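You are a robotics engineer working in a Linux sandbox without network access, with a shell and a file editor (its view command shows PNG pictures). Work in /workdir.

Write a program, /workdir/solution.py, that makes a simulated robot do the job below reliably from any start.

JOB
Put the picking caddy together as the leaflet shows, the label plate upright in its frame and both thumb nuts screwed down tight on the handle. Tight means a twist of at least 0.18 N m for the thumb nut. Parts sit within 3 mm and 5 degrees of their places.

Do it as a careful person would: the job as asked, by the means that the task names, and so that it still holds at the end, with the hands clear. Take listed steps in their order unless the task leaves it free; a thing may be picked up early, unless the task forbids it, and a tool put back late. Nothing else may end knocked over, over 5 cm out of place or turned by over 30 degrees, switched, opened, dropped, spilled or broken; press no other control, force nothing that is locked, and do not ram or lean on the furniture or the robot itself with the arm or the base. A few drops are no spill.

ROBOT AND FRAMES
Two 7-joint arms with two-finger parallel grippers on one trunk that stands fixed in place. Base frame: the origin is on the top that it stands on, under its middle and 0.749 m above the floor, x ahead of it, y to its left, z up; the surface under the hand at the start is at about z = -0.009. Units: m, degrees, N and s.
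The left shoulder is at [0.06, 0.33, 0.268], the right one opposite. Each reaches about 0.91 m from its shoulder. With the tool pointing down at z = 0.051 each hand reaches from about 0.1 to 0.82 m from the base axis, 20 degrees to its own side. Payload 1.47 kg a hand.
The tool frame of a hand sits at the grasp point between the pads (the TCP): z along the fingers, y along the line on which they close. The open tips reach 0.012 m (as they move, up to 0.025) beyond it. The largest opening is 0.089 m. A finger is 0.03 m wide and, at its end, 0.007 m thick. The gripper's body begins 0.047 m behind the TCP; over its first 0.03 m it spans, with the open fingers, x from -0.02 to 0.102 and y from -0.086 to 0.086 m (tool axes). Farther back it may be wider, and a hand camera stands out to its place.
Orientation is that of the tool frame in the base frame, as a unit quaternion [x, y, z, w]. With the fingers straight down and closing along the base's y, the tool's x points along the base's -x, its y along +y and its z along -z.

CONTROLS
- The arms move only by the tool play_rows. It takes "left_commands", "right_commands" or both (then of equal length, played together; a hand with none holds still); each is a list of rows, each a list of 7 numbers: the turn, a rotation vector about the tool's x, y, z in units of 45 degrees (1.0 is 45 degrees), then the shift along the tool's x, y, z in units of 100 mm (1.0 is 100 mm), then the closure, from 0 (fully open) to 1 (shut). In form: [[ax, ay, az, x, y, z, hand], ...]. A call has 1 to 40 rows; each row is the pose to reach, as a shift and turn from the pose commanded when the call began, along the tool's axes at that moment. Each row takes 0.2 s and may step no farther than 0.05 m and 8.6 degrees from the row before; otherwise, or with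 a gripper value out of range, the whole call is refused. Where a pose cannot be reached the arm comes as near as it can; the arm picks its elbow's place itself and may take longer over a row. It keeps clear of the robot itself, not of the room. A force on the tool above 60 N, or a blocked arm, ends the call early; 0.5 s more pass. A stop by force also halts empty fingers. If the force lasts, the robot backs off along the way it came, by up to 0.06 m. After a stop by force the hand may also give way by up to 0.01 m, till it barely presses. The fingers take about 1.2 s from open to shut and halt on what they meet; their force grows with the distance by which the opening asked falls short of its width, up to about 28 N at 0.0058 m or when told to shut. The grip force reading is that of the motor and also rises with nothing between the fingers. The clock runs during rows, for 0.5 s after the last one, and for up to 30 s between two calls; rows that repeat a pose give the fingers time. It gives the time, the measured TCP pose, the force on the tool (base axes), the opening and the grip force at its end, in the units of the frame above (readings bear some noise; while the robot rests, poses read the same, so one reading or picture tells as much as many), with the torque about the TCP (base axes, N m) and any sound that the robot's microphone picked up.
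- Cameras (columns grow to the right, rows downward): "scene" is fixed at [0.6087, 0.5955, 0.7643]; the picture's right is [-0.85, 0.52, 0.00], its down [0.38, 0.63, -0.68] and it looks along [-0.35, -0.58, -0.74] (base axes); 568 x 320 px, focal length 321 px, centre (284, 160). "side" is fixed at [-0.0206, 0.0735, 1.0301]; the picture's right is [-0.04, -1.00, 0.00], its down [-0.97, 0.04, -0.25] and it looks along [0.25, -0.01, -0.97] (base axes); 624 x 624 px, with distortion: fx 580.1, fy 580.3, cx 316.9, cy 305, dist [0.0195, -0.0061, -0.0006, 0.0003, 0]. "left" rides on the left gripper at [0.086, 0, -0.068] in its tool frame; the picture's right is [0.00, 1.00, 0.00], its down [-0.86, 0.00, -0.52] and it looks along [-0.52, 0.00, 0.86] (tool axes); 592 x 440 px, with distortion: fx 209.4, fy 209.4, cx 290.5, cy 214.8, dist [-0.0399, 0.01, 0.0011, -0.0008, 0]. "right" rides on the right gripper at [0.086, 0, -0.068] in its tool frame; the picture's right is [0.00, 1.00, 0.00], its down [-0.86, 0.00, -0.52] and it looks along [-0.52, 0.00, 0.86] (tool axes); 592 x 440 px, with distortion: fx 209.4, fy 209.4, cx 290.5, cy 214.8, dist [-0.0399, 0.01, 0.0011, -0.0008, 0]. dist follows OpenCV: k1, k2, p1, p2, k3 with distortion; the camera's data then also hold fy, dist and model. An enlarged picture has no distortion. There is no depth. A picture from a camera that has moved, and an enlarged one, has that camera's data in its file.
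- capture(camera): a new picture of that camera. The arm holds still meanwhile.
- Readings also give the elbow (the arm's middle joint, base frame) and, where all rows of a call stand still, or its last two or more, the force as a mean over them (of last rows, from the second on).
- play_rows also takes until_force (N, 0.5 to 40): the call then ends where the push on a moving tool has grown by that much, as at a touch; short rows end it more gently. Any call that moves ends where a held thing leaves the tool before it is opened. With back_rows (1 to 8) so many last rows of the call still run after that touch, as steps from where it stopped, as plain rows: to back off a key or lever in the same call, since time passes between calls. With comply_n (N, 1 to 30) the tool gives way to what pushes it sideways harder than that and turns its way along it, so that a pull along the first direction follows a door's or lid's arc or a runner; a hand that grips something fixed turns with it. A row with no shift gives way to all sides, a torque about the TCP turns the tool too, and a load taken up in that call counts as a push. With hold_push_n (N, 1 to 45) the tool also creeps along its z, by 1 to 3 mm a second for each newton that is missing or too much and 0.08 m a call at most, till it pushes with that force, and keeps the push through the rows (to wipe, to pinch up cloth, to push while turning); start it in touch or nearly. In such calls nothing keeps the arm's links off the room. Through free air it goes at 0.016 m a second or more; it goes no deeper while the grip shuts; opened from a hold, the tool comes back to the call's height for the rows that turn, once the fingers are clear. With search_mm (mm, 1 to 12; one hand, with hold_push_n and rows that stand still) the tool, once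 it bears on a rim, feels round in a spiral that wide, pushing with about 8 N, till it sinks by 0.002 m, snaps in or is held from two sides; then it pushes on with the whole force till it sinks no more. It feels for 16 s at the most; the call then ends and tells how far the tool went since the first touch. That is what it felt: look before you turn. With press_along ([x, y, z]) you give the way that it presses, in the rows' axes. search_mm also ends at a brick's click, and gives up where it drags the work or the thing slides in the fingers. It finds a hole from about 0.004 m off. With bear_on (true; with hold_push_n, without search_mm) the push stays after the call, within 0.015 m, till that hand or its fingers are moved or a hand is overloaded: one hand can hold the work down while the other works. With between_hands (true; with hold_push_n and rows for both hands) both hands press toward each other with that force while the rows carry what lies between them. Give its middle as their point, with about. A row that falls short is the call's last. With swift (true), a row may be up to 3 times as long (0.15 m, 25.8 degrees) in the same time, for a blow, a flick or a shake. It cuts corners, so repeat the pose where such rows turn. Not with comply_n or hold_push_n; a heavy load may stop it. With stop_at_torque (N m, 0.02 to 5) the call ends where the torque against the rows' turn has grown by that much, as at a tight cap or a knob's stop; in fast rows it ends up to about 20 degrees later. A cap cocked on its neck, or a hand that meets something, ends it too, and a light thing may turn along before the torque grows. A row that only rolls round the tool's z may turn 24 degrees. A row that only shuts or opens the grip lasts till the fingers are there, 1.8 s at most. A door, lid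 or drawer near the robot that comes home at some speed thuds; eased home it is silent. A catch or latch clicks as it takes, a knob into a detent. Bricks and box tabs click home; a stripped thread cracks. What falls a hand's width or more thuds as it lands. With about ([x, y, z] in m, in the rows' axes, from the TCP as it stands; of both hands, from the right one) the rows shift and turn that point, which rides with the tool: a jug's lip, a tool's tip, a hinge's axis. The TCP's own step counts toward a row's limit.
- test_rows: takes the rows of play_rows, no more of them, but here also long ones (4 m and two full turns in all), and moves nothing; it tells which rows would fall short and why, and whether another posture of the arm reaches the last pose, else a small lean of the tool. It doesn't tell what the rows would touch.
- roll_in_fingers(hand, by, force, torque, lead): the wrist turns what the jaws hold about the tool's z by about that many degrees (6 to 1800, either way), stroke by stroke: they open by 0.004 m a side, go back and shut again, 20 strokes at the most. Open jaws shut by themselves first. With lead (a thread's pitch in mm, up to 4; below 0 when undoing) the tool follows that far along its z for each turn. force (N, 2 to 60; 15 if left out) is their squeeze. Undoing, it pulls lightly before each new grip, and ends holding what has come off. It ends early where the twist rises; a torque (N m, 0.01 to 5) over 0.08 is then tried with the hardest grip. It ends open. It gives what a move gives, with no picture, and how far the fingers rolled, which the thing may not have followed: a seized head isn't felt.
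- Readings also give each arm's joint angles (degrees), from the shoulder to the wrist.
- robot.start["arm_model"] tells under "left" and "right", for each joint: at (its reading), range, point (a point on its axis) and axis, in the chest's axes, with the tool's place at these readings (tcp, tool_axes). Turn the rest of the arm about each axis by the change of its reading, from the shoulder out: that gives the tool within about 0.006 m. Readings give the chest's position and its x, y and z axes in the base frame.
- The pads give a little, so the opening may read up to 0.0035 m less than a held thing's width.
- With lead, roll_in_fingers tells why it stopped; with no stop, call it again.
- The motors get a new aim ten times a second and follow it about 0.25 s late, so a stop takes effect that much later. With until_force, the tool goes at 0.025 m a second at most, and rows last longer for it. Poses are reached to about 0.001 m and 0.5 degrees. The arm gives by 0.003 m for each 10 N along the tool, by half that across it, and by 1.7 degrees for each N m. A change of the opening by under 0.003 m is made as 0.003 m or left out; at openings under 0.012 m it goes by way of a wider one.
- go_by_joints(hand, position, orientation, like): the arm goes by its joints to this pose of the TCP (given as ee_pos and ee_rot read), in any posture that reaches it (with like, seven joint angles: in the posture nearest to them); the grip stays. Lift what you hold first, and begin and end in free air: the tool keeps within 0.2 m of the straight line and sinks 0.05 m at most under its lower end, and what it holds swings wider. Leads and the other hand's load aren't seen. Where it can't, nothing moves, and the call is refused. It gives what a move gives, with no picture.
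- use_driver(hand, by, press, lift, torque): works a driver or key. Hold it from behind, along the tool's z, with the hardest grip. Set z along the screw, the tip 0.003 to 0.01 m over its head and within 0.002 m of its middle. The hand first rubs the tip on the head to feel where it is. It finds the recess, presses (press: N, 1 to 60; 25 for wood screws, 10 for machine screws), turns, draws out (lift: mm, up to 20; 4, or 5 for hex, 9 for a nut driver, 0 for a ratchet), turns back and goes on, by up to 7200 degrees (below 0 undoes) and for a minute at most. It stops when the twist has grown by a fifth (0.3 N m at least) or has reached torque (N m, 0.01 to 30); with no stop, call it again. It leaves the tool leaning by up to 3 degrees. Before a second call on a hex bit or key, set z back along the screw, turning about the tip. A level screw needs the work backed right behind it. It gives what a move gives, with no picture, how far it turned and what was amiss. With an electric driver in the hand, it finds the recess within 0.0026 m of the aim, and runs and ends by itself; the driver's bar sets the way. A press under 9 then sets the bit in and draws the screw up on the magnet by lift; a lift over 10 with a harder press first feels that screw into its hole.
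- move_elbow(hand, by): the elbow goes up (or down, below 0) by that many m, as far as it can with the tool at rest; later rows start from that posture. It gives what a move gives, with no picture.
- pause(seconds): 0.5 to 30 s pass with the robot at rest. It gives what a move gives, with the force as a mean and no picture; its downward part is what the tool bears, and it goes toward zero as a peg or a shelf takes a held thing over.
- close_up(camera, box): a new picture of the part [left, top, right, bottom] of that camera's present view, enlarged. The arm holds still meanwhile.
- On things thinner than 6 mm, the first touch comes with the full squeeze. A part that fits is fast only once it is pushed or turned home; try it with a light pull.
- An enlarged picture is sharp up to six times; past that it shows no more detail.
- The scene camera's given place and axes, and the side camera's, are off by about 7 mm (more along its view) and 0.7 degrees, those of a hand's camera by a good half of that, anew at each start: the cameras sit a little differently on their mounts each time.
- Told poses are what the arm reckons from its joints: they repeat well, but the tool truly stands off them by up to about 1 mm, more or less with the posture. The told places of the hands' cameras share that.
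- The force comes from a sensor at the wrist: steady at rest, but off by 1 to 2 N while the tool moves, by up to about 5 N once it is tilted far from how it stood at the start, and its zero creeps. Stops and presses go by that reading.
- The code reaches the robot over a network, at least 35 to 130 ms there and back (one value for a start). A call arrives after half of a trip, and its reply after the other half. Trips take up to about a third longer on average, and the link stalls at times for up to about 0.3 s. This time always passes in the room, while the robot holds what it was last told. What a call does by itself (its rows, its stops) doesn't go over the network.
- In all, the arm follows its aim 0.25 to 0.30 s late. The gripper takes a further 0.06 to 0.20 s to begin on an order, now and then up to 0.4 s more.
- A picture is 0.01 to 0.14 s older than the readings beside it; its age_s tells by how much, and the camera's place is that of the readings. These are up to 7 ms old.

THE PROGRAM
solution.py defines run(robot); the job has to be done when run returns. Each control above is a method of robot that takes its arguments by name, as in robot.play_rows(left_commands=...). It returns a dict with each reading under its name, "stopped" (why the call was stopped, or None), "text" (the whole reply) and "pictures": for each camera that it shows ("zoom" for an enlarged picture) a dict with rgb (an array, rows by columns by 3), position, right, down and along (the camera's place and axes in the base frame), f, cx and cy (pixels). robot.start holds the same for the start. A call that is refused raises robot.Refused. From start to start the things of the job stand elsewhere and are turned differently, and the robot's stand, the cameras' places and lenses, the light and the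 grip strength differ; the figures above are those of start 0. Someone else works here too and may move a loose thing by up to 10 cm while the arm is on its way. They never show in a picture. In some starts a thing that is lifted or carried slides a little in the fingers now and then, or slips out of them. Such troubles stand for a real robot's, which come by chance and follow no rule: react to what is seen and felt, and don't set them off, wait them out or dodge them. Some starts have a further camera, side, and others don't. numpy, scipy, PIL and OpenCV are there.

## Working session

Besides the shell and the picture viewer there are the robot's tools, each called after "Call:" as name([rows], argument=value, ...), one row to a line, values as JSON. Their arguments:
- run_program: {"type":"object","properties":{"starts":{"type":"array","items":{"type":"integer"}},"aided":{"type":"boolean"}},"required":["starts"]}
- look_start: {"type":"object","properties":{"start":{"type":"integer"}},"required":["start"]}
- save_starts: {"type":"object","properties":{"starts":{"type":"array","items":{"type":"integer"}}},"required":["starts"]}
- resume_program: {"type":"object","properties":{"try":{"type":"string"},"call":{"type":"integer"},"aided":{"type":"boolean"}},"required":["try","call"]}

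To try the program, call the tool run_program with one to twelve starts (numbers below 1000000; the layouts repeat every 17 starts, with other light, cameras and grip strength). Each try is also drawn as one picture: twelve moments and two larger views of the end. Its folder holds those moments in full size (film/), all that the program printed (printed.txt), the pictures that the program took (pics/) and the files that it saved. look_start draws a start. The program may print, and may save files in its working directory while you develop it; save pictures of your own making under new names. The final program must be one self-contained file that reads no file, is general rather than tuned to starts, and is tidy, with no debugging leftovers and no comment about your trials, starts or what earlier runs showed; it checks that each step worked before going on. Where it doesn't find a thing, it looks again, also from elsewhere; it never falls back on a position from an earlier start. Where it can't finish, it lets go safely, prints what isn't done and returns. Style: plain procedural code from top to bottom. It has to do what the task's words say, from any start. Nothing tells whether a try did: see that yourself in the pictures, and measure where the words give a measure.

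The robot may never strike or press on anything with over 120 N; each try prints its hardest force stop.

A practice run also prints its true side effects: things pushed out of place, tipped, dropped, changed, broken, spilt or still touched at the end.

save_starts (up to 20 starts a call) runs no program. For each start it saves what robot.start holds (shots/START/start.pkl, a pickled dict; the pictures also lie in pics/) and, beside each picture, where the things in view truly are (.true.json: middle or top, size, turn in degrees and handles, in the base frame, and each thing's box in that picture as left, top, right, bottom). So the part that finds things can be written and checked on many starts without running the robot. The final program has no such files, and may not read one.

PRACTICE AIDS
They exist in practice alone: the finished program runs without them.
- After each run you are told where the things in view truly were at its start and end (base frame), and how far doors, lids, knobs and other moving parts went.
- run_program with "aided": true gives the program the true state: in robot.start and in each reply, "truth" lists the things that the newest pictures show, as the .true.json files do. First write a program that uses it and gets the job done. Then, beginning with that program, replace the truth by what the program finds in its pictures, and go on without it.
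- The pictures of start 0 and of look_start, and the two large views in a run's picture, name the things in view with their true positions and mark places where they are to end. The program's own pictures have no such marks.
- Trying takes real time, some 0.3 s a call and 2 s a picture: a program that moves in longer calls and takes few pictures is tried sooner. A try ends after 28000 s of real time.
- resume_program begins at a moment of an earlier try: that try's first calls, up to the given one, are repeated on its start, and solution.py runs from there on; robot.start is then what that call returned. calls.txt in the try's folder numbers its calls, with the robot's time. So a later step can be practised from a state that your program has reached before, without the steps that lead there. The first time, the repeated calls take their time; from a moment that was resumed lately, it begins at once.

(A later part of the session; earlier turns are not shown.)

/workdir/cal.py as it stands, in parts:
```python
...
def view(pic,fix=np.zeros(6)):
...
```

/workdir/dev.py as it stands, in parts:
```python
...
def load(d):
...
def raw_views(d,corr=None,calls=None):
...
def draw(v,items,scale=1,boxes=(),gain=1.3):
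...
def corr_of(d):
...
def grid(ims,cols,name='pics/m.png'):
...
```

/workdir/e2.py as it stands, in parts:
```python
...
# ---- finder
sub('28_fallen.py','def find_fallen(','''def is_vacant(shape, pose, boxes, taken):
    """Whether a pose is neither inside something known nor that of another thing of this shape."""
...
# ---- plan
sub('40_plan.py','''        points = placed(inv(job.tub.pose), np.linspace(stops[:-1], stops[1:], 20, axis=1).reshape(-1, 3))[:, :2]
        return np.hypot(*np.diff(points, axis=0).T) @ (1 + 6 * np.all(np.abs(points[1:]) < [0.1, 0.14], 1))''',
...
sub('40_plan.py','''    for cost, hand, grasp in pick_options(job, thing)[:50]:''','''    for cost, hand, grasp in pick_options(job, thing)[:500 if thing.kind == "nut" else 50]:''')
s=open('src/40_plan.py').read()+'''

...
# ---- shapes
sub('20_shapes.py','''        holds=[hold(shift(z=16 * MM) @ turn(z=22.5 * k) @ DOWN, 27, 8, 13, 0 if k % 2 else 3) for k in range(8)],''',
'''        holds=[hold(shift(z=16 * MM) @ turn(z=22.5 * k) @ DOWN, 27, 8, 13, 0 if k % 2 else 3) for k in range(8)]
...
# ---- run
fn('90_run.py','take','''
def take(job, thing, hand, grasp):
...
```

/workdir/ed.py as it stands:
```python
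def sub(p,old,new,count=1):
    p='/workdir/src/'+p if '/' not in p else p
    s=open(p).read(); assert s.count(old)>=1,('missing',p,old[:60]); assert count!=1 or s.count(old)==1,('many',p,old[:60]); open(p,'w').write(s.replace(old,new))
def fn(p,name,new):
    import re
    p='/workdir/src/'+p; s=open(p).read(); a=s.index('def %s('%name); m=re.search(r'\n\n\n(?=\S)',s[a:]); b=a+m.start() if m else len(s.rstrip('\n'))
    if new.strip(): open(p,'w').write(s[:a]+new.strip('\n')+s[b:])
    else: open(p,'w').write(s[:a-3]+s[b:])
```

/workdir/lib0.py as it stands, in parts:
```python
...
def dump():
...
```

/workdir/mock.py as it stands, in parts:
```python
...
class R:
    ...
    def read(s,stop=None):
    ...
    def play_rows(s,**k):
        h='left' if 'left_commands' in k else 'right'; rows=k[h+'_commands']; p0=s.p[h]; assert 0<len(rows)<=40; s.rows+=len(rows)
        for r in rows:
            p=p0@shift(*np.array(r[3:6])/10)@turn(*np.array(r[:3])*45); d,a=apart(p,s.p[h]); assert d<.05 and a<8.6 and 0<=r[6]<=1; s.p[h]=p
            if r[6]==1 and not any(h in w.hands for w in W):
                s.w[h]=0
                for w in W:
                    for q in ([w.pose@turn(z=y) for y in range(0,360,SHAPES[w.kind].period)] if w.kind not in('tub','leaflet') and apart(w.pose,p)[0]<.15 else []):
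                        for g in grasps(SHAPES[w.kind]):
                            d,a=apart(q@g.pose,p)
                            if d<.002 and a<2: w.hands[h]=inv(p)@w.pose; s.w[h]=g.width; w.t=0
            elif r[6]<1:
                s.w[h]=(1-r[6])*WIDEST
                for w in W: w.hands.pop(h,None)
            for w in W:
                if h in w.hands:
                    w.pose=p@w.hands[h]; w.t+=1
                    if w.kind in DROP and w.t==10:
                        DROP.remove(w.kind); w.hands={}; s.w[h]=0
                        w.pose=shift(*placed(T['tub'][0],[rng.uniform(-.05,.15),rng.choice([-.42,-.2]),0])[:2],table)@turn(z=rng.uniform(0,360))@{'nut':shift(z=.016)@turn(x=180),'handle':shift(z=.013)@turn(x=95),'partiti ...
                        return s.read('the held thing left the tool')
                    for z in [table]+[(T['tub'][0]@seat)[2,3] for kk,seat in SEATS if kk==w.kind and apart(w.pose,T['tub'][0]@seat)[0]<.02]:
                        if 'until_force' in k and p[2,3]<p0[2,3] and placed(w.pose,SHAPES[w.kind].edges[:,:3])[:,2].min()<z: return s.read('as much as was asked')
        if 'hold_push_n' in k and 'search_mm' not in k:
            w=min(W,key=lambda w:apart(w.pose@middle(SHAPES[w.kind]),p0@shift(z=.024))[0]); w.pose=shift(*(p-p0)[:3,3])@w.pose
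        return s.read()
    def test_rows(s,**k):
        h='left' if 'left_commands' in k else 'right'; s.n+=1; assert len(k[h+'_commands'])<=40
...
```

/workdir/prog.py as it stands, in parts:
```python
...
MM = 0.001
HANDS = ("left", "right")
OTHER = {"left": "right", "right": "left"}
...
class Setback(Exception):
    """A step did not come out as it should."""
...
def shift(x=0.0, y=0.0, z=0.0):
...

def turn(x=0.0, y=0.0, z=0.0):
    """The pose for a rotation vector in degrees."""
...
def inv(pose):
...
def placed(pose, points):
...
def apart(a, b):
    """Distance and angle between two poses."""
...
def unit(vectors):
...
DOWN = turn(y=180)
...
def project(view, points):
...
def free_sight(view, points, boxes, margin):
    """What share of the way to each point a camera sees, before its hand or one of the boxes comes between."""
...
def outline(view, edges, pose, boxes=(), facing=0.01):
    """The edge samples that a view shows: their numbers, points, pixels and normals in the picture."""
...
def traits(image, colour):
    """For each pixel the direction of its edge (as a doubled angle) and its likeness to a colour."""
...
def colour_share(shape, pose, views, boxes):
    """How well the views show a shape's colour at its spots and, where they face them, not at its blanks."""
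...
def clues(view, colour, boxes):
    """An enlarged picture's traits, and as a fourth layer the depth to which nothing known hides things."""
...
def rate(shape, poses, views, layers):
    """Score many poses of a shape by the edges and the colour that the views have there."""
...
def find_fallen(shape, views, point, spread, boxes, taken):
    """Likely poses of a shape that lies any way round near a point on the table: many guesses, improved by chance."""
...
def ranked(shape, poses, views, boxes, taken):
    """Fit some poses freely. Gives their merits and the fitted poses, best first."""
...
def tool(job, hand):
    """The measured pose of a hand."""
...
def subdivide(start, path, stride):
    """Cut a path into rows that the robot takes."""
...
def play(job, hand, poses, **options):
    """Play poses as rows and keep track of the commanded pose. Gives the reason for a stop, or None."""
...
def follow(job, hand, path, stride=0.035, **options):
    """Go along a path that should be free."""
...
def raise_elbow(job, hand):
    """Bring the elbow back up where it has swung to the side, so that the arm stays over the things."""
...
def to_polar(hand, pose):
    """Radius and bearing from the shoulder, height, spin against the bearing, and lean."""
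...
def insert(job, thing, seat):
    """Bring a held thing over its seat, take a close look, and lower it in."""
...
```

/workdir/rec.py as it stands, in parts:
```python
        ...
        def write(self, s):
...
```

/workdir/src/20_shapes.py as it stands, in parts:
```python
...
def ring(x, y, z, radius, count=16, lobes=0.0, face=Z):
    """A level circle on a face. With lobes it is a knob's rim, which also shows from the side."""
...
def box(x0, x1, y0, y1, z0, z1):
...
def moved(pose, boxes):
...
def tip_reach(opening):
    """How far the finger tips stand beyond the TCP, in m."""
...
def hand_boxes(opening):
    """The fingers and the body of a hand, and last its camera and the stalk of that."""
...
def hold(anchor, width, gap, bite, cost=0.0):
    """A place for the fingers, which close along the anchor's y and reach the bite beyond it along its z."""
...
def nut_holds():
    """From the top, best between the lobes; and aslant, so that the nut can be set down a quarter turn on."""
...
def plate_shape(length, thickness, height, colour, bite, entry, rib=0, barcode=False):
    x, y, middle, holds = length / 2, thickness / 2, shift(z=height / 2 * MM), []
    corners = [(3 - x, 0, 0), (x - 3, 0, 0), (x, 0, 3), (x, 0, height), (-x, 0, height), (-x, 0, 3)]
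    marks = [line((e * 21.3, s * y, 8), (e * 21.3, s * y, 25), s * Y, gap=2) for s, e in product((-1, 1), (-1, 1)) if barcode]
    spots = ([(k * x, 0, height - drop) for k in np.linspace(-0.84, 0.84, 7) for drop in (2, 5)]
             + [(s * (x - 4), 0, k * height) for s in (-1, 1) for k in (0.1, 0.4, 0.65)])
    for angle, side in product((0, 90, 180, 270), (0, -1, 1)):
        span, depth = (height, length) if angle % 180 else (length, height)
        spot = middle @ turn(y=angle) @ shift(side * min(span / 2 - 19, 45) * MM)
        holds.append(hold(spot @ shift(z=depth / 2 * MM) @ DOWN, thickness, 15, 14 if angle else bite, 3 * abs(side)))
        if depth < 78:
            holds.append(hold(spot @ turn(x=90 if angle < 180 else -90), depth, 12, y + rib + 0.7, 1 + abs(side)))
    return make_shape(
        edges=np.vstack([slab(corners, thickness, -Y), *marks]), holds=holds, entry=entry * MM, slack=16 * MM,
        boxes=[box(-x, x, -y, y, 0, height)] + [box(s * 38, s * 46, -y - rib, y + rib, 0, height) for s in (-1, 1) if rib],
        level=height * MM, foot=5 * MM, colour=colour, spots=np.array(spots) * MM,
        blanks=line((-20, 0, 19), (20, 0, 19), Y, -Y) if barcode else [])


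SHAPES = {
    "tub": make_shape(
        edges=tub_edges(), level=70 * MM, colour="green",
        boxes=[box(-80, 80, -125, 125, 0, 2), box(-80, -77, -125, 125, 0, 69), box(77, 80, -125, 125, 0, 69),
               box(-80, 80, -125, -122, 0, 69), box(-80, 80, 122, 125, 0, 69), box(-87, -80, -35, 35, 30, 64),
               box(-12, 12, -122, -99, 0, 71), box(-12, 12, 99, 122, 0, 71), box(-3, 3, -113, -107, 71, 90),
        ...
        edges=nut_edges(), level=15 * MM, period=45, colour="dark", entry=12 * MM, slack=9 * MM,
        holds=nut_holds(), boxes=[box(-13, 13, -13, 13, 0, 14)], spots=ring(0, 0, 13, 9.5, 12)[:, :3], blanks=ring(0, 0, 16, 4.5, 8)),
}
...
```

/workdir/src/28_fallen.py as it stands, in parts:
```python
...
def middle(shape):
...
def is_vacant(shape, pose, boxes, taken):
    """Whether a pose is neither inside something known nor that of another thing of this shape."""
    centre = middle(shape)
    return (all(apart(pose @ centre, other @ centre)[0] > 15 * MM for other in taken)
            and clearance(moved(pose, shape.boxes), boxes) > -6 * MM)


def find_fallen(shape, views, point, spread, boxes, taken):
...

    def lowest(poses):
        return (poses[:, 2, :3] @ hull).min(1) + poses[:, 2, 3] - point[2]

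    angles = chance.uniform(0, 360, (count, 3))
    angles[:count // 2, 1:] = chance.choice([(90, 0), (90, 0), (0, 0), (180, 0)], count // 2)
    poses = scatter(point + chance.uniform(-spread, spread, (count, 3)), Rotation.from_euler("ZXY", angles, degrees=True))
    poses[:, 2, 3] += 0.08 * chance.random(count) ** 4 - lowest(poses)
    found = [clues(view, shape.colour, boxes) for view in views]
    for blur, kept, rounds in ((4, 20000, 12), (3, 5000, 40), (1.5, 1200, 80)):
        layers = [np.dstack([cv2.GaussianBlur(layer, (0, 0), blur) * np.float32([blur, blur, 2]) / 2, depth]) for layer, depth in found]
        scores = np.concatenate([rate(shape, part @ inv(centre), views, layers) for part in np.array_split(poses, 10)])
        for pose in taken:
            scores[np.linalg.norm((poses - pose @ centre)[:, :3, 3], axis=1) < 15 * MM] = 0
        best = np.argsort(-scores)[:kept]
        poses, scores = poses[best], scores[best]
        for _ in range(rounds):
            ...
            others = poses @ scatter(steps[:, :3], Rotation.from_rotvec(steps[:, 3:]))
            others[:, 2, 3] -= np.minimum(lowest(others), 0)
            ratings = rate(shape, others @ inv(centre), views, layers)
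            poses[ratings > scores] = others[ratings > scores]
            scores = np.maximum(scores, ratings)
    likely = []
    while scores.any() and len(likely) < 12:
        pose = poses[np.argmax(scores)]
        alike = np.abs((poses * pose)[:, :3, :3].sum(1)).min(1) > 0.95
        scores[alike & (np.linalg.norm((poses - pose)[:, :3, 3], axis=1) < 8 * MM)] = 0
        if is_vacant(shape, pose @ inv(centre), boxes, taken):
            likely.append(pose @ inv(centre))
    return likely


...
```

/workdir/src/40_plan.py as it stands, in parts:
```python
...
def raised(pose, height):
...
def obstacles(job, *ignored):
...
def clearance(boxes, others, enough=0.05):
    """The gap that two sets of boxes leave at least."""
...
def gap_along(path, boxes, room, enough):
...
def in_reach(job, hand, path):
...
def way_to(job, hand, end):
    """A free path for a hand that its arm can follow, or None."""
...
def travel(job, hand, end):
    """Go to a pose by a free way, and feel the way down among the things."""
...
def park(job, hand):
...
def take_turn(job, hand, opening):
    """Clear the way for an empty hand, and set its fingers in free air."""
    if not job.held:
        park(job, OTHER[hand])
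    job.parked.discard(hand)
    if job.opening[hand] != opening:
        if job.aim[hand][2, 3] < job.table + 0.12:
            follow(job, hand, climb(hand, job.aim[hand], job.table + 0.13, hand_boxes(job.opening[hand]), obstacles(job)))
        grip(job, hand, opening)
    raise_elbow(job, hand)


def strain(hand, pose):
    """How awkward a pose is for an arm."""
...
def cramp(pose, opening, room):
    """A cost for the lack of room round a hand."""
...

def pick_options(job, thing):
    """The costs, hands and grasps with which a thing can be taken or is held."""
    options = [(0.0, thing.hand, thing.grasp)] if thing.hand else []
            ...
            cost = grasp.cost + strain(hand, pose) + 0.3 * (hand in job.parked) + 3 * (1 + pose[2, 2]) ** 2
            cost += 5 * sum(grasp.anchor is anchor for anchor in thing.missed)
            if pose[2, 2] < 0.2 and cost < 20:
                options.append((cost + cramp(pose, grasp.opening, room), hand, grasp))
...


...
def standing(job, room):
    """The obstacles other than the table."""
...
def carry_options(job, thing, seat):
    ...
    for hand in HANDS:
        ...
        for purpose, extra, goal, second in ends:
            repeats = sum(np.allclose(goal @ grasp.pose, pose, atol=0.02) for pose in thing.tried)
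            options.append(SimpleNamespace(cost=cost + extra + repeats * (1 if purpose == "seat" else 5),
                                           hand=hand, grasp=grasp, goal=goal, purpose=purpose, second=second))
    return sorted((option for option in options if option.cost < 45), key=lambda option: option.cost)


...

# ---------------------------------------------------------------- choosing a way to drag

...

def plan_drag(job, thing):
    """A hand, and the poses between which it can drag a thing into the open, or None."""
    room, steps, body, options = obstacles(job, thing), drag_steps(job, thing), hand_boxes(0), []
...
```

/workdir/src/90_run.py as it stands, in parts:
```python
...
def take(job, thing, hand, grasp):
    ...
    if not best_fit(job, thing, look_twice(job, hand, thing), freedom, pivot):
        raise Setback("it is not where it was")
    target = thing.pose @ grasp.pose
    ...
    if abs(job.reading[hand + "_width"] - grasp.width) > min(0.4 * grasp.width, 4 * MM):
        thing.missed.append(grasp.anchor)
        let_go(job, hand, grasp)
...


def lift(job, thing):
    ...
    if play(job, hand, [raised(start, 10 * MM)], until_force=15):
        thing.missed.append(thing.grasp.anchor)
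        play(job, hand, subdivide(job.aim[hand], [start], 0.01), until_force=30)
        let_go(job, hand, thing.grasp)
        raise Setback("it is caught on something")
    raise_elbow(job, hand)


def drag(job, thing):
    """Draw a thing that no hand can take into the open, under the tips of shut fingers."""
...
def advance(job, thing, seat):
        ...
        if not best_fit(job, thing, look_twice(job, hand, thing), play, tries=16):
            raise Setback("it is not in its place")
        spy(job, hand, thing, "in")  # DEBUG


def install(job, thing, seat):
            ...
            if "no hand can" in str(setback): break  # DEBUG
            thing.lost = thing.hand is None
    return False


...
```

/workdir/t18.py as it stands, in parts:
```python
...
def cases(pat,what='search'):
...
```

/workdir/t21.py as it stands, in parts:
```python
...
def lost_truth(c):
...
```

```bash
cd /workdir && rm -rf src_v4 && cp -r src src_v4 && cat > e1.py <<'EOF'
from ed import *
# B, A2
sub('20_shapes.py','''        spot = middle @ turn(y=angle) @ shift(side * min(span / 2 - 19, 45) * MM)
        holds.append(hold(spot @ shift(z=depth / 2 * MM) @ DOWN, thickness, 15, 14 if angle else bite, 3 * abs(side)))
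        if depth < 78:
            holds.append(hold(spot @ turn(x=90 if angle < 180 else -90), depth, 12, y + rib + 0.7, 1 + abs(side)))
''','''        spot = middle @ turn(y=angle) @ shift(side * min(span / 2 - 19, 42) * MM)
        width = thickness + 2 * rib * (side != 0 and span == length)
        holds.append(hold(spot @ shift(z=depth / 2 * MM) @ DOWN, width, 15, 14 if angle else bite, 3 * abs(side)))
        if depth < 78:
            face = spot @ turn(x=90 if angle < 180 else -90)
            holds += [hold(face, depth, 12, y + rib + 0.7, 2 + abs(side)), hold(face, depth, 12, 12, abs(side))]
''')
# G
sub('20_shapes.py','''        holds=nut_holds(), boxes=[box(-13, 13, -13, 13, 0, 14)], spots=ring(0, 0, 13, 9.5, 12)[:, :3], blanks=ring(0, 0, 16, 4.5, 8)),''',
'''        holds=nut_holds(), boxes=[box(-13, 13, -13, 13, 0, 14)], blanks=ring(0, 0, 16, 4.5, 8),
        spots=np.vstack([ring(0, 0, 13.5, 10, 8), ring(0, 0, 5, 10, 8)])[:, :3]),''')
# F
sub('28_fallen.py','boxes) > -6 * MM)','boxes) > -10 * MM)')
# A
s=open('src/40_plan.py').read()
s=s[:s.index('# ---------------------------------------------------------------- choosing a way to drag')]+'''# ---------------------------------------------------------------- choosing a way to push

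def hemmed_in(thing, pose, around):
    """How hard it is to get at a thing that lies in a pose."""
    above = shift(*(pose @ middle(thing.shape))[:3, 3]) @ DOWN
    return (min(strain(hand, above @ turn(z=yaw)) for hand, yaw in product(HANDS, (0, 90, 180, 270)))
            + (30 * MM - clearance(moved(pose, thing.shape.boxes), around, 30 * MM)) / (8 * MM))


def push_steps(job, thing):
    """The costs and shifts along the table that nothing bars."""
    around, boxes = standing(job, obstacles(job, thing)), thing.shape.boxes
    least = min(clearance(moved(thing.pose, boxes), around), 0) - 1.5 * MM
    for angle, distance in product(range(0, 360, 15), (0.03, 0.06, 0.1)):
        step = shift(*distance * turn(z=angle)[:2, 0])
        if gap_along([thing.pose, step @ thing.pose], boxes, around, 1 * MM) > least:
            yield hemmed_in(thing, step @ thing.pose, around) + 10 * distance, step


def push_starts(job, thing, step):
    """The costs and poses of shut fingers that stand just behind a thing, with their back toward it."""
    way, centre = unit(step[:3, 3]), (thing.pose @ middle(thing.shape))[:3, 3]
    x, y, z = centre - way * (((centre - placed(thing.pose, thing.shape.edges[:, :3])) @ way).max() + 12 * MM)
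    for side, lean in product((90, -90), (0, 20, -20, 35, -35, 50, -50)):
        attitude = turn(z=np.degrees(np.arctan2(way[1], way[0])) + side) @ DOWN @ turn(y=lean)
        yield abs(lean) / 15, shift(x, y, max(z - 12 * MM, job.table)) @ attitude @ shift(15 * MM * np.sign(lean), 0, -tip_reach(0))


def plan_push(job, thing):
    """A hand, and the poses between which it can push a thing into the open, or None."""
    room, body, options = standing(job, obstacles(job, thing)), hand_boxes(0), []
    for outcome, step in push_steps(job, thing):
        for hand, (cost, pose) in product(HANDS, push_starts(job, thing, step)):
            cost += max(strain(hand, pose), strain(hand, step @ pose)) + 5 * repeats(thing, pose)
            if cost < 15 and gap_along([pose, step @ pose], body, room, 2 * MM) > 1 * MM:
                options.append((outcome + cost + cramp(pose, 0, room), hand, pose, step @ pose))
    for cost, hand, start, end in sorted(options, key=lambda option: option[0])[:150]:
        take_turn(job, hand, 0)
        way = way_to(job, hand, raised(start, 25 * MM))
        if way and in_reach(job, hand, way + [raised(start, -4 * MM), end]):
            thing.tried.append(start)
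            print(" nudge", thing.kind, hand, round(cost, 1), to_polar(hand, start).round(2), (end - start)[:2, 3].round(3))  # DEBUG
            return hand, start, end
    return None
'''
open('src/40_plan.py','w').write(s)
sub('40_plan.py','''def pick_options(job, thing):''','''def repeats(thing, pose):
    """How often a tool pose has been tried for a thing."""
    return sum(np.allclose(pose, other, atol=0.02) for other in thing.tried)


def pick_options(job, thing):''')
sub('40_plan.py','''            cost += 5 * sum(grasp.anchor is anchor for anchor in thing.missed)
''','''            cost += sum(2 * (grasp.anchor is other.anchor) + 4 * np.allclose(grasp.pose, other.pose, atol=0.01) for other in thing.missed)
''')
sub('40_plan.py','''            repeats = sum(np.allclose(goal @ grasp.pose, pose, atol=0.02) for pose in thing.tried)
            options.append(SimpleNamespace(cost=cost + extra + repeats * (1 if purpose == "seat" else 5),
                                           hand=hand, grasp=grasp, goal=goal, purpose=purpose, second=second))
''','''            extra += repeats(thing, goal @ grasp.pose) * (1 if purpose == "seat" else 5)
            options.append(SimpleNamespace(cost=cost + extra, hand=hand, grasp=grasp, goal=goal, purpose=purpose, second=second))
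''')
fn('90_run.py','drag','''def push(job, thing):
    """Push a thing that no hand can take into the open, with shut fingers."""
    plan = plan_push(job, thing)
    if plan is None:
        raise Setback("no hand can get at it")
    hand, start, end = plan
    travel(job, hand, raised(start, 25 * MM))
    play(job, hand, subdivide(job.aim[hand], [raised(start, -3 * MM)], 1.5 * MM), until_force=3)
    print("  touch", ((tool(job, hand) - start)[:3, 3] * 1e3).round(1), job.reading[hand + "_force"])  # DEBUG
    step, low = end @ inv(start), raised(job.aim[hand], 1 * MM)
    play(job, hand, subdivide(job.aim[hand], [low, step @ low], 4 * MM), until_force=15)
    print("  pushed", ((tool(job, hand) - end)[:3, 3] * 1e3).round(1), job.reading[hand + "_force"])  # DEBUG
    thing.pose, thing.lost = shift(*(job.aim[hand] - low)[:2, 3]) @ thing.pose, True
    back = shift(*-5 * MM * unit(step[:3, 3])) @ raised(job.aim[hand], 2 * MM)
    follow(job, hand, [back, raised(back, 25 * MM)], 0.01)
''')
sub('90_run.py','        drag(job, thing)\n','        push(job, thing)\n')
# C
sub('90_run.py','''        raise Setback("it is not where it was")''','''        thing.lost = not thing.hand
        raise Setback("it is not where it was")''')
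sub('90_run.py','thing.missed.append(grasp.anchor)','thing.missed.append(grasp)')
sub('90_run.py','thing.missed.append(thing.grasp.anchor)','thing.missed.append(thing.grasp)')
sub('90_run.py','''            raise Setback("it is not in its place")''','''            thing.lost = True
            raise Setback("it is not in its place")''')
sub('90_run.py','''            thing.lost = thing.hand is None
''','')
# D
sub('90_run.py','''        raise Setback("it is caught on something")
    raise_elbow(job, hand)
''','''        raise Setback("it is caught on something")
''')
sub('90_run.py','''    park(job, OTHER[hand])
    if plan.purpose == "hand":''','''    park(job, OTHER[hand])
    if not on_stud:
        raise_elbow(job, hand)
    if plan.purpose == "hand":''')
EOF
python3 e1.py && python3 - <<'EOF'
s=open('/workdir/mock.py').read()
a=s.index("        if 'hold_push_n' in k and 'search_mm' not in k:"); b=s.index("        return s.read()\n    def test_rows")
s=s[:a]+"""        if k.get('until_force')==15 and s.w[h]==0 and np.hypot(*(p-p0)[:2,3])>.02:
            w=min(W,key=lambda w:apart(w.pose@middle(SHAPES[w.kind]),p0@shift(z=.024))[0]); w.pose=shift(*(p-p0)[:2,3])@w.pose
"""+s[b:]
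open('/workdir/mock.py','w').write(s)
EOF
sh build.sh; OMP_NUM_THREADS=1 python3 mock.py 9 2>&1 | grep -v "refit\|gripped\|down\|found" | cut -c1-200; cat t24.py
```

```text
table -0.0043 [0.3 0.3 0.3 0.3 0.3 0.3 0.3 0.3 0.3 0.3 0.3]
 plan partition right seat0.1 [  0.3   -6.77   0.07 269.77  -0.     0.  ] [  0.34  47.65   0.07 215.35  -0.     0.  ] 1 0.004 [ 0.  0. 67.]
DONE partition
 plan divider right seat0.0 [  0.53  54.59   0.07 118.41  -0.    -0.  ] [  0.33  37.8    0.07 135.2   -0.    -0.  ] 1 0.003 [ 0.  0. 64.]
DONE divider
 plan divider right seat0.0 [  0.58  57.05   0.07 115.95  -0.    -0.  ] [  0.28  49.3    0.07 123.7   -0.    -0.  ] 1 0.003 [ 0.  0. 64.]
DONE divider
 plan divider right seat0.2 [  0.62  59.04   0.07 113.96  -0.    -0.  ] [  0.39  46.48   0.07 126.52  -0.    -0.  ] 1 0.003 [ 0.  0. 64.]
DONE divider
 plan divider left seat0.3 [  0.34 -12.92   0.07 185.92  -0.    -0.  ] [  0.41 -62.04   0.07 235.04  -0.    -0.  ] 1 0.003 [ 0.  0. 64.]
DONE divider
 plan label left seat0.9 [  0.26 -37.18   0.06 120.18  -0.     0.  ] [  0.43 -70.05   0.09 153.05  -0.     0.  ] 1 0.003 [ 0.  0. 50.]
DONE label
 plan handle right seat0.4 [  0.42 -14.83   0.06  94.83  -0.     0.  ] [  0.34  47.65   0.13 215.35   0.    -0.  ] 1 0.016 [-0.  0. 64.]
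DONE handle
 plan nut right seat1.3 [  0.23   3.68   0.02 190.82  -0.     0.  ] [  0.26  33.26   0.1  162.24  -0.     0.  ] 1 0.027 [ 0.  0. 16.]
 plan nut right seat2.4 [  0.26  33.26   0.1  162.24  -0.     0.  ] [  0.26  33.26   0.1  207.24  -0.     0.  ] 1 0.027 [ 0.  0. 16.]
  roll ['']
DONE nut
 plan nut right table11.1 [  0.09  46.3    0.03 149.2   -8.02  28.91] [  0.5   36.44   0.03 256.06 -27.72 -11.48] 1 0.027 [ 0.  0. 16.]
 plan nut right seat0.8 [  0.49  35.94   0.02 166.56  -0.     0.  ] [  0.43  56.12   0.1  184.38  -0.     0.  ] 1 0.027 [ 0.  0. 16.]
 plan nut right seat2.2 [  0.43  56.12   0.1  184.38  -0.     0.  ] [  0.43  56.12   0.1  139.38  -0.     0.  ] 1 0.027 [ 0.  0. 16.]
  roll ['']
DONE nut
ALL DONE
calls 313 pics 122 rows 1507 cpu 20
from t18 import *
import prog as P
# offline: which options exist for the cases where no hand could take the thing
want={('017_start0',435),('017_start2',224),('017_start10',757),('017_start16',237),('017_start18',191),('017_start18',1188),('017_start15',438),('017_start9',920),('017_start16',655),('017_start8',637)}
for c in pickle.load(open('f0.pkl','rb'))+pickle.load(open('f1.pkl','rb')):
    if (c.d[5:],c.call) not in want: continue
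    r=min(c.R,key=lambda r:(r.err>8,-r.sup)); t=SimpleNamespace(kind=c.kind,shape=SHAPES[c.kind],pose=r.pose,lost=False,hand=None,measured=True,tried=[],missed=[])
    job=SimpleNamespace(parked=set(),fixtures=c.boxes,things=[t],table=c.table,tub=SimpleNamespace(pose=c.tub),held=None)
    seat=[s for k,s in SEATS if k==c.kind][-1]; t0=time.time(); O=carry_options(job,t,seat); t1=time.time(); S=drag_steps(job,t); n=[]
    P.take_turn=lambda *a:0; P.way_to=lambda j,h,p:n.append((h,p))
    plan_drag(job,t)
    print(c.d[14:],c.call,c.kind,len(pick_options(job,t)),len(O),'%.0f+%.0fs'%(t1-t0,time.time()-t1),'now %.1f'%hemmed_in(t,t.pose,standing(job,c.boxes)),[(round(float(a),1),s[:2,3].round(2).tolist()) for a,s in S[::7]],len(n),sum(h=='left' for h,_ in n))
```

```bash
cd /workdir && grep -v refit runs/019_start9/log.txt | tail -22 | cut -c1-190; python3 - <<'EOF'
import pickle,collections,re
N=pickle.load(open('/workdir/runs/019_start9/notes.pkl','rb'))
R=[n for n in N if n[1]=='reach' and n[0]>1340]
print(len(R))
for n in R[:6]: print(n[0],n[2],n[3],n[4])
c=collections.Counter(re.sub(r'[\d\.]+','#',n[4])[:150] for n in R)
for k,v in c.most_common(8): print(v,k)
EOF
cat t18.py t21.py t22.py
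```

```text
[2979]   dragged [ -0.4  -0.7 -14.1] [1.9, -5.2, 4.9]
[3013]   search [ 0.13 -0.17 -0.  ] 4 [0.65, 0.65, 0.65]
[3033]   verify [ 0.117 -0.269  0.005] 3 [0.75, 0.4]
[3033]   located (0.12,-0.27,0.00)t1/0.75
[3237]  nudge nut right 3.9 [  0.1   52.74   0.03 307.26 -35.     0.  ] [0.017 0.098]
[3242]   touch [ 0.2 -0.1  0.9] [1.0, -1.1, 0.8]
[3243]    play  16.1 0.2 [1.1, -2.6, 4.3] 0.0 []
[3243]   dragged [ -0.3   0.4 -15.2] [1.1, -2.6, 4.3]
[3277]   search [ 0.13 -0.17 -0.  ] 4 [0.66, 0.66, 0.66]
[3297]   verify [ 0.118 -0.271  0.005] 3 [0.76, 0.4]
[3297]   located (0.12,-0.27,0.01)t0/0.76
[3863]  nudge nut right 8.5 [  0.1   50.     0.03 100.   -30.31  17.5 ] [-0.017  0.098]
[3867]   touch [0.  0.1 0.7] [1.3, -1.2, 0.6]
[3868]    play  16.4 0.2 [0.8, -2.9, 5.2] 0.0 []
[3868]   dragged [ -0.1  -0.2 -15.7] [0.8, -2.9, 5.2]
[3891]   search [ 0.1  -0.17 -0.  ] 4 [0.67, 0.67, 0.67]
[3897]    play  4.1 0.1 [0.2, 1.2, 0.5] 0.0888 []
[3911]   verify [ 0.118 -0.27   0.005] 3 [0.76, 0.42]
[3911]   located (0.12,-0.27,0.00)t1/0.76
[4720] SETBACK nut no hand can get at it
[4720] FAILED nut
[4720] END 8
2422
1371 right 6 right hand would fall short: row 6 (row 6: the arm would meet the robot's body; short by 0.025 m and 0.0 degrees; no clear posture reaches the last pose from here)
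1372 right 3 right hand would fall short: row 2, 3 (row 2: the arm would meet the robot's body; short by 0.012 m and 0.0 degrees; another posture of the arm reaches the last pose)
1373 right 4 right hand would fall short: row 3, 4 (row 3: the arm would meet the robot's body; short by 0.02 m and 0.0 degrees; another posture of the arm reaches the last pose)
1374 right 4 right hand would fall short: row 3, 4 (row 3: the arm would meet the robot's body; short by 0.018 m and 0.0 degrees; another posture of the arm reaches the last pose)
1375 right 4 right hand would fall short: row 3, 4 (row 3: the arm would meet the robot's body; short by 0.021 m and 0.0 degrees; another posture of the arm reaches the last pose)
1376 right 4 right hand would fall short: row 3, 4 (row 3: the arm would meet the robot's body; short by 0.022 m and 0.0 degrees; another posture of the arm reaches the last pose)
2037 right hand would fall short: row #, # (row #: the arm would meet the robot's body; short by # m and # degrees; no clear posture reaches the last pose 
124 right hand would fall short: row # (row #: the arm would meet the robot's body; short by # m and # degrees; no clear posture reaches the last pose fro
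117 left hand would fall short: row #, # (row #: the arm would meet the robot's body; short by # m and # degrees; no clear posture reaches the last pose f
37 right hand would fall short: row # (row #: the arm would meet the robot's body; short by # m and # degrees; another posture of the arm reaches the las
25 right hand would fall short: row #, # (row #: the arm would meet the robot's body; short by # m and # degrees; another posture of the arm reaches the 
21 left hand would fall short: row #, #, #, # (row #: the arm would meet the other arm; short by # m and # degrees; another posture of the arm reaches th
16 left hand would fall short: row #, # (row #: the arm would meet the other arm; short by # m and # degrees; no clear posture reaches the last pose from
13 left hand would fall short: row #, #, # (row #: the arm would meet the robot's body; short by # m and # degrees; another posture of the arm reaches th
from dev import *
TN={v:k for k,v in NAMES.items()}
def cases(pat,what='search'):
    for d in sorted(glob.glob('runs/'+pat)):
        N=pickle.load(open(d+'/notes.pkl','rb')); _,log=load(d); prev=None; group=0
        for n in N:
            if n[1]=='refit': prev=None
            if n[1]!=what: continue
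            C=n[3]; first=prev is None; prev=n
            if first: group=n[0]
            boxes=n[6] if what=='search' else n[4]
            tr={tuple(t['centre']):t for c in C for t in log[c-1][2].get('truth') or [] if t['name']==TN[n[2]]}
            known=[b[0][:3,3] for b in boxes]
            tr=[t for t in tr.values() if min(np.linalg.norm(t['centre']-k) for k in known)>0.005]
            if what=='search': yield SimpleNamespace(d=d,call=n[0],kind=n[2],C=C,point=n[4],table=n[5],boxes=boxes,tub=n[7],taken=n[8],likely=n[9],truth=tr[0] if tr else None,first=first,group=group)
            else: yield SimpleNamespace(d=d,call=n[0],kind=n[2],C=C,boxes=boxes,likely=n[5],truth=tr[0] if tr else None,first=first)
if __name__=='__main__':
    for c in cases('017*'):
        if c.first:
            e=np.linalg.norm((c.likely[0][1]@middle(SHAPES[c.kind]))[:3,3]-c.truth['centre'])*1e3 if c.truth and c.likely else -1
            print(c.d[5:],c.call,c.kind,len(c.C),c.point[:2].round(2),c.truth and (c.truth['centre'],c.truth['tilt']),'%.2f e%.0f'%(c.likely[0][0] if c.likely else 0,e))
from t18 import *
def lost_truth(c):
    _,log=load(c.d); sh=SHAPES[c.kind]
    tr={tuple(t['centre']):t for k in c.C for t in log[k-1][2].get('truth') or [] if t['name']==TN[c.kind]}
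    tr=[t for t in tr.values() if all(np.linalg.norm(t['centre']-(p@middle(sh))[:3,3])>0.012 for p in c.taken) and np.abs(t['centre']-c.point)[:2].max()<0.19]
    return tr
if __name__=='__main__':
  out=[]; part=int(sys.argv[1]); seen=set()
  for i,c in enumerate(cases('017*')):
    tr=lost_truth(c); key=(c.d,c.kind,tuple(tuple(np.round(t['centre'],2)) for t in tr),bool(tr) or i%3)
    if key in seen: continue
    seen.add(key)
    if len(seen)%2!=part: continue
    V=raw_views(c.d,corr_of(c.d),c.C); sh=SHAPES[c.kind]; prog.CANDIDATES.clear()
    L=find_fallen(sh,V,c.point,0.18,c.boxes,c.taken); R=[]
    for p,s in zip(L,list(prog.CANDIDATES)):
        q,sup=fit(sh.edges,p,V,leeway(5,5,5,8,8,8),c.boxes,pivot=middle(sh))
        R.append(SimpleNamespace(rate=s,sup=sup,share=colour_share(sh,q,V,c.boxes),vis=sum(len(outline(v,sh.edges,q,c.boxes)[0]) for v in V)/len(V)/len(sh.edges),gap=clearance(moved(q,sh.boxes),c.boxes),pose=q,first=p,
           err=min([np.linalg.norm((q@middle(sh))[:3,3]-t['centre'])*1e3 for t in tr]+[999])))
    c.R=R; c.tr=tr; out.append(c)
  pickle.dump(out,open('f%d.pkl'%part,'wb'))
from t18 import *
C=sorted(pickle.load(open('f0.pkl','rb'))+pickle.load(open('f1.pkl','rb')),key=lambda c:(c.kind,c.d,c.call))
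f=lambda r:'%.2f s%.2f c%.2f v%.2f g%.0f'%(r.rate,r.sup,r.share,r.vis,r.gap*1e3) if r else '-'
M=lambda r:r.sup*r.share*min(r.vis/0.4,1)
import collections; neg=collections.defaultdict(list); pos=collections.defaultdict(list)
for c in C:
    good=max([r for r in c.R if r.err<8],key=M,default=None); bad=max([r for r in c.R if r.err>=8],key=M,default=None)
    if bad: neg[c.kind].append(M(bad))
    if good: pos[c.kind].append(M(good))
    if c.tr and (not good or bad and M(bad)>0.7*M(good) or c.kind=='nut') or bad and M(bad)>0.4:
        print(c.d[14:],c.call,c.kind[:4],[t['tilt'] for t in c.tr],f(good),good and round(np.degrees(np.arccos(good.pose[2,2]))),'|',f(bad),bad and (bad.pose@middle(SHAPES[c.kind]))[:3,3].round(2),bad and round(bad.err))
for k in neg: print(k,np.sort(pos[k]).round(2),np.sort(neg[k])[::-1][:12].round(2))
```

```bash
cd /workdir && cat > t25.py <<'EOF'
from t21 import *
# list the search cases with a true lost thing in range, and what the run found
out=[]; seen=set()
for c in list(cases('017*'))+list(cases('019*')):
    tr=lost_truth(c); key=(c.d,c.kind,tuple(tuple(np.round(t['centre'],2)) for t in tr))
    if not tr or key in seen: continue
    seen.add(key); sh=SHAPES[c.kind]
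    err=lambda q: min(np.linalg.norm((q@middle(sh))[:3,3]-t['centre'])*1e3 for t in tr)
    c.tr=tr; out.append(c)
    if c.kind=='nut' or not c.likely or err(c.likely[0][1])>8: print(c.d[5:],c.call,c.kind,len(c.C),[(t['centre'],t['tilt']) for t in tr],'%.2f e%.0f'%(c.likely[0][0],err(c.likely[0][1])) if c.likely else '')
pickle.dump(out,open('pos.pkl','wb')); print(len(out))
EOF
OMP_NUM_THREADS=1 python3 t25.py
```

```text
017_start0 1214 nut 4 [([0.28, -0.272, -0.001], 0)] 0.42 e150
017_start0 1443 nut 4 [([0.326, -0.255, -0.001], 0)] 0.82 e181
017_start10 177 divider 4 [([0.217, 0.169, -0.008], 90)] 0.76 e280
017_start10 2302 nut 4 [([0.266, -0.262, -0.002], 180)] 0.73 e142
017_start15 213 divider 4 [([0.295, 0.432, 0.031], 1)] 0.69 e255
017_start15 438 divider 4 [([0.204, 0.259, 0.003], 83)] 0.80 e99
017_start16 237 divider 4 [([0.46, 0.336, 0.031], 90), ([0.46, 0.337, 0.031], 90)] 0.74 e281
017_start16 340 divider 4 [([0.46, 0.337, 0.031], 90)] 0.82 e209
017_start16 655 label 3 [([0.157, 0.289, -0.004], 90)] 0.52 e184
017_start18 2057 nut 4 [([0.235, -0.102, -0.001], 0)] 0.66 e1
017_start18 2145 nut 4 [([0.145, -0.073, -0.001], 0)] 0.67 e2
017_start18 2192 nut 4 [([0.112, -0.072, 0.004], 90)] 0.41 e180
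017_start2 131 divider 4 [([0.418, 0.473, 0.028], 3)] 0.83 e212
017_start2 1142 label 4 [([0.313, 0.549, 0.021], 1)] 0.54 e126
017_start2 1316 nut 4 [([0.531, 0.055, -0.001], 180)] 0.49 e119
017_start2 1514 nut 4 [([0.48, -0.07, -0.001], 180), ([0.531, 0.055, -0.001], 180)] 0.55 e85
017_start2 1589 nut 4 [([0.48, -0.07, -0.001], 180)] 0.00 e372
017_start8 162 divider 4 [([0.336, 0.308, 0.036], 0), ([0.336, 0.309, 0.036], 1)] 0.80 e208
017_start8 256 divider 4 [([0.329, 0.406, 0.051], 10)] 0.80 e304
017_start8 384 divider 4 [([0.329, 0.404, 0.051], 13)] 0.78 e199
017_start8 637 divider 4 [([0.29, 0.28, 0.015], 88)] 0.82 e157
017_start9 133 divider 4 [([0.458, 0.152, -0.002], 90)] 0.82 e226
017_start9 639 nut 4 [([0.377, -0.286, 0.004], 0)] 0.71 e260
017_start9 920 nut 3 [([0.118, -0.266, 0.004], 0)] 0.00 e40
019_start0 713 nut 4 [([0.276, -0.274, -0.001], 0)] 0.74 e1
019_start0 818 nut 4 [([0.489, -0.132, 0.004], 90)] 0.47 e242
019_start10 988 nut 4 [([0.264, -0.375, -0.002], 0)] 0.72 e1
019_start16 1153 nut 4 [([0.316, -0.064, 0.086], 90)] 0.37 e237
019_start16 1923 nut 4 [([0.129, -0.031, 0.003], 0), ([0.316, -0.064, 0.086], 90)] 0.72 e2
019_start18 286 divider 4 [([0.394, 0.118, 0.007], 62)] 0.36 e56
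019_start18 1325 nut 4 [([0.139, -0.093, 0.004], 90)] 0.36 e131
019_start9 1059 nut 4 [([0.198, -0.297, 0.004], 0)] 0.68 e1
019_start9 1140 nut 4 [([0.266, -0.315, 0.004], 180)] 0.60 e1
019_start9 1551 nut 4 [([0.118, -0.266, 0.004], 0)] 0.66 e1
92
```

```bash
cd /workdir && cat > t26.py <<'EOF'
from t21 import *
ims=[]
for c in pickle.load(open('pos.pkl','rb')):
    if c.kind!='nut' or not any(t['tilt']==90 for t in c.tr): continue
    t=[t for t in c.tr if t['tilt']==90][0]; sh=SHAPES['nut']; V=raw_views(c.d,corr_of(c.d),c.C)
    P=np.array([shift(*t['centre'])@turn(z=a)@turn(y=90)@turn(z=22.5)@inv(middle(sh)) for a in range(0,360,10)])
    found=[clues(v,sh.colour,c.boxes) for v in V]; s=[]
    for blur in (4,3,1.5):
        layers = [np.dstack([cv2.GaussianBlur(layer, (0, 0), blur) * np.float32([blur, blur, 2]) / 2, depth]) for layer, depth in found]
        r=rate(sh,P,V,layers); s.append(r.max())
    L=find_fallen(sh,V,c.point,0.18,c.boxes,c.taken)
    R=ranked(sh,P[np.argsort(-r)[:6]],V,c.boxes,c.taken); q=R[0][1]
    print(c.d,c.call,np.round(s,2),'found',rate(sh,np.array(L),V,layers).round(2),[round(np.linalg.norm((p@middle(sh))[:3,3]-t['centre'])*1e3) for p in L],np.round([m for m,_ in R],2),colour_share(sh,q,V,c.boxes).round(2))
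    for v in V:
        u,w=project(v,np.array(t['centre'])[None])[0].astype(int); im=np.pad(draw(v,[('nut',q)],3,c.boxes,1.8),((150,150),(150,150),(0,0)))
        if 0<u<v.rgb.shape[1] and 0<w<v.rgb.shape[0]: ims.append(im[3*w+60:3*w+240,3*u+60:3*u+240])
        else: ims.append(np.zeros((180,180,3),np.uint8))
grid(ims,8)
EOF
OMP_NUM_THREADS=1 python3 t26.py
```

```text
runs/017_start18 2192 [0.34 0.35 0.3 ] found [0.34 0.34 0.33 0.33 0.33 0.33 0.33 0.33 0.33 0.33 0.33 0.33] [189, 181, 158, 179, 174, 190, 1, 2, 191, 186, 160, 172] [0.54 0.54 0.54 0.54 0.52 0.49] 0.88
runs/019_start0 818 [0.2  0.22 0.2 ] found [0.29 0.29 0.29 0.29 0.28 0.28 0.28 0.28 0.28 0.28 0.28 0.28] [234, 235, 236, 246, 234, 243, 249, 205, 225, 206, 232, 242] [0.5  0.5  0.5  0.39 0.39 0.37] 0.8
runs/019_start16 1153 [0.3  0.31 0.28] found [0.39 0.39 0.39 0.39 0.39 0.39 0.39 0.39 0.38 0.38 0.38 0.38] [275, 264, 258, 252, 249, 277, 246, 256, 243, 266, 279, 285] [0.44 0.44 0.44 0.43 0.41 0.24] 0.86
runs/019_start16 1923 [0.19 0.2  0.19] found [0.42 0.42 0.42 0.42 0.4  0.39 0.39 0.39 0.38 0.38 0.37 0.36] [207, 207, 207, 208, 206, 208, 205, 206, 208, 206, 206, 209] [0.45 0.42 0.39 0.39 0.38 0.22] 0.82
runs/019_start18 1325 [0.31 0.31 0.27] found [0.33 0.32 0.31 0.31 0.31 0.31 0.31 0.31 0.31 0.31 0.31 0.31] [129, 144, 179, 145, 181, 180, 232, 244, 146, 143, 240, 217] [0.49 0.49 0.49 0.39 0.39 0.34] 0.9
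```

View /workdir/pics/m.png

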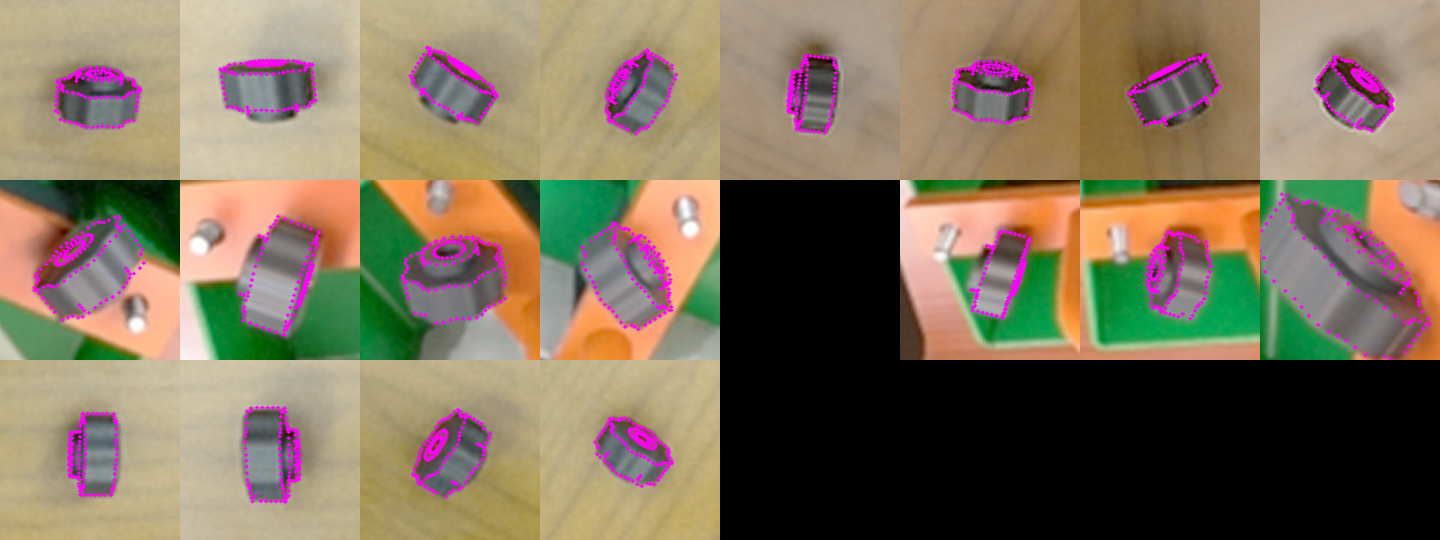

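```bash
cd /workdir && cat > e2.py <<'EOF'
from ed import *
fn('28_fallen.py','clues','''def clues(view, shape, boxes):
    """An enlarged picture's traits, with wide patches of the colour toned down, and the depth to which nothing known hides things."""
    pixels = np.stack(np.meshgrid(*(np.arange(1.5, size, 4) for size in view.rgb.shape[1::-1])), -1)
    points = placed(view.pose, np.insert((pixels - view.centre) / view.focal, 2, 1, -1))
    depth = free_sight(view, points.reshape(-1, 3), boxes, 2 * MM).reshape(points.shape[:2]).astype(np.float32)
    layers = traits(view.image, shape.colour)
    width = int(5 * shape.edges[:, 0].max() * view.focal[0] / view.pose[2, 3])
    layers[..., 2] *= 1.2 - 0.8 * cv2.blur(layers[..., 2], (width, width))
    return layers, cv2.resize(depth, view.rgb.shape[1::-1], interpolation=cv2.INTER_NEAREST)
''')
sub('28_fallen.py','clues(view, shape.colour, boxes)','clues(view, shape, boxes)')
sub('28_fallen.py','''        alike = np.abs((poses * pose)[:, :3, :3].sum(1)).min(1) > 0.95
''','''        cosines = np.abs((poses * pose)[:, :3, :3].sum(1))
        alike = (cosines[:, 2] if shape.period < 90 else cosines.min(1)) > 0.95
''')
EOF
python3 e2.py; sed -i 's/clues(v,sh.colour,/clues(v,sh,/' t26.py; OMP_NUM_THREADS=1 python3 t26.py
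```

```text
runs/017_start18 2192 [0.35 0.37 0.32] found [0.35 0.33 0.33 0.33 0.33 0.32 0.32 0.32 0.31 0.31 0.31 0.31] [2, 159, 174, 188, 179, 169, 185, 150, 207, 203, 146, 172] [0.54 0.54 0.54 0.54 0.52 0.49] 0.88
runs/019_start0 818 [0.2  0.22 0.21] found [0.29 0.28 0.28 0.28 0.27 0.27 0.27 0.26 0.26 0.25 0.25 0.25] [248, 227, 240, 233, 254, 254, 220, 211, 201, 227, 2, 210] [0.5  0.5  0.5  0.39 0.39 0.37] 0.8
runs/019_start16 1153 [0.3  0.32 0.29] found [0.36 0.36 0.36 0.35 0.35 0.35 0.35 0.35 0.35 0.35 0.35 0.34] [251, 258, 278, 264, 238, 251, 287, 264, 277, 242, 293, 231] [0.44 0.44 0.44 0.43 0.25 0.24] 0.86
runs/019_start16 1923 [0.2  0.21 0.19] found [0.46 0.44 0.43 0.41 0.41 0.36 0.36 0.33 0.28 0.28 0.28 0.28] [207, 207, 206, 205, 209, 207, 207, 204, 61, 287, 83, 207] [0.45 0.42 0.39 0.39 0.38 0.22] 0.82
runs/019_start18 1325 [0.32 0.32 0.28] found [0.3  0.3  0.3  0.3  0.3  0.28 0.28 0.28 0.28 0.27 0.27 0.27] [165, 2, 151, 114, 157, 115, 143, 123, 132, 115, 146, 135] [0.49 0.49 0.49 0.39 0.39 0.34] 0.9
```

```bash
cd /workdir && cat > t27.py <<'EOF'
from t21 import *
ims=[]
for c in pickle.load(open('pos.pkl','rb')):
    if c.call not in (2192,818,1153) or c.kind!='nut': continue
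    sh=SHAPES['nut']; V=raw_views(c.d,corr_of(c.d),c.C)
    L=find_fallen(sh,V,c.point,0.18,c.boxes,c.taken); print([p[:3,3].round(2).tolist() for p in L[:6]])
    v=max(V,key=lambda v:sum(len(outline(v,sh.edges,p,c.boxes)[0]) for p in L))
    ims+=[draw(v,[('nut',p) for p in L],1,c.boxes,1.3),np.dstack([np.clip(clues(v,sh,c.boxes)[0][...,2]*220,0,255).astype(np.uint8)]*3)]
grid(ims[::2]+ims[1::2],3)
EOF
OMP_NUM_THREADS=1 python3 t27.py
```

```text
[[0.12, -0.07, 0.01], [0.18, 0.07, 0.03], [0.17, 0.09, 0.02], [0.17, 0.11, 0.01], [0.18, 0.09, 0.03], [0.18, 0.08, 0.03]]
[[0.35, 0.08, 0.03], [0.35, 0.05, 0.03], [0.35, 0.07, 0.03], [0.35, 0.06, 0.03], [0.35, 0.09, 0.03], [0.34, 0.08, 0.01]]
[[0.16, -0.26, 0.05], [0.16, -0.27, 0.05], [0.15, -0.28, 0.03], [0.16, -0.28, 0.05], [0.18, -0.26, 0.07], [0.17, -0.27, 0.06]]
```

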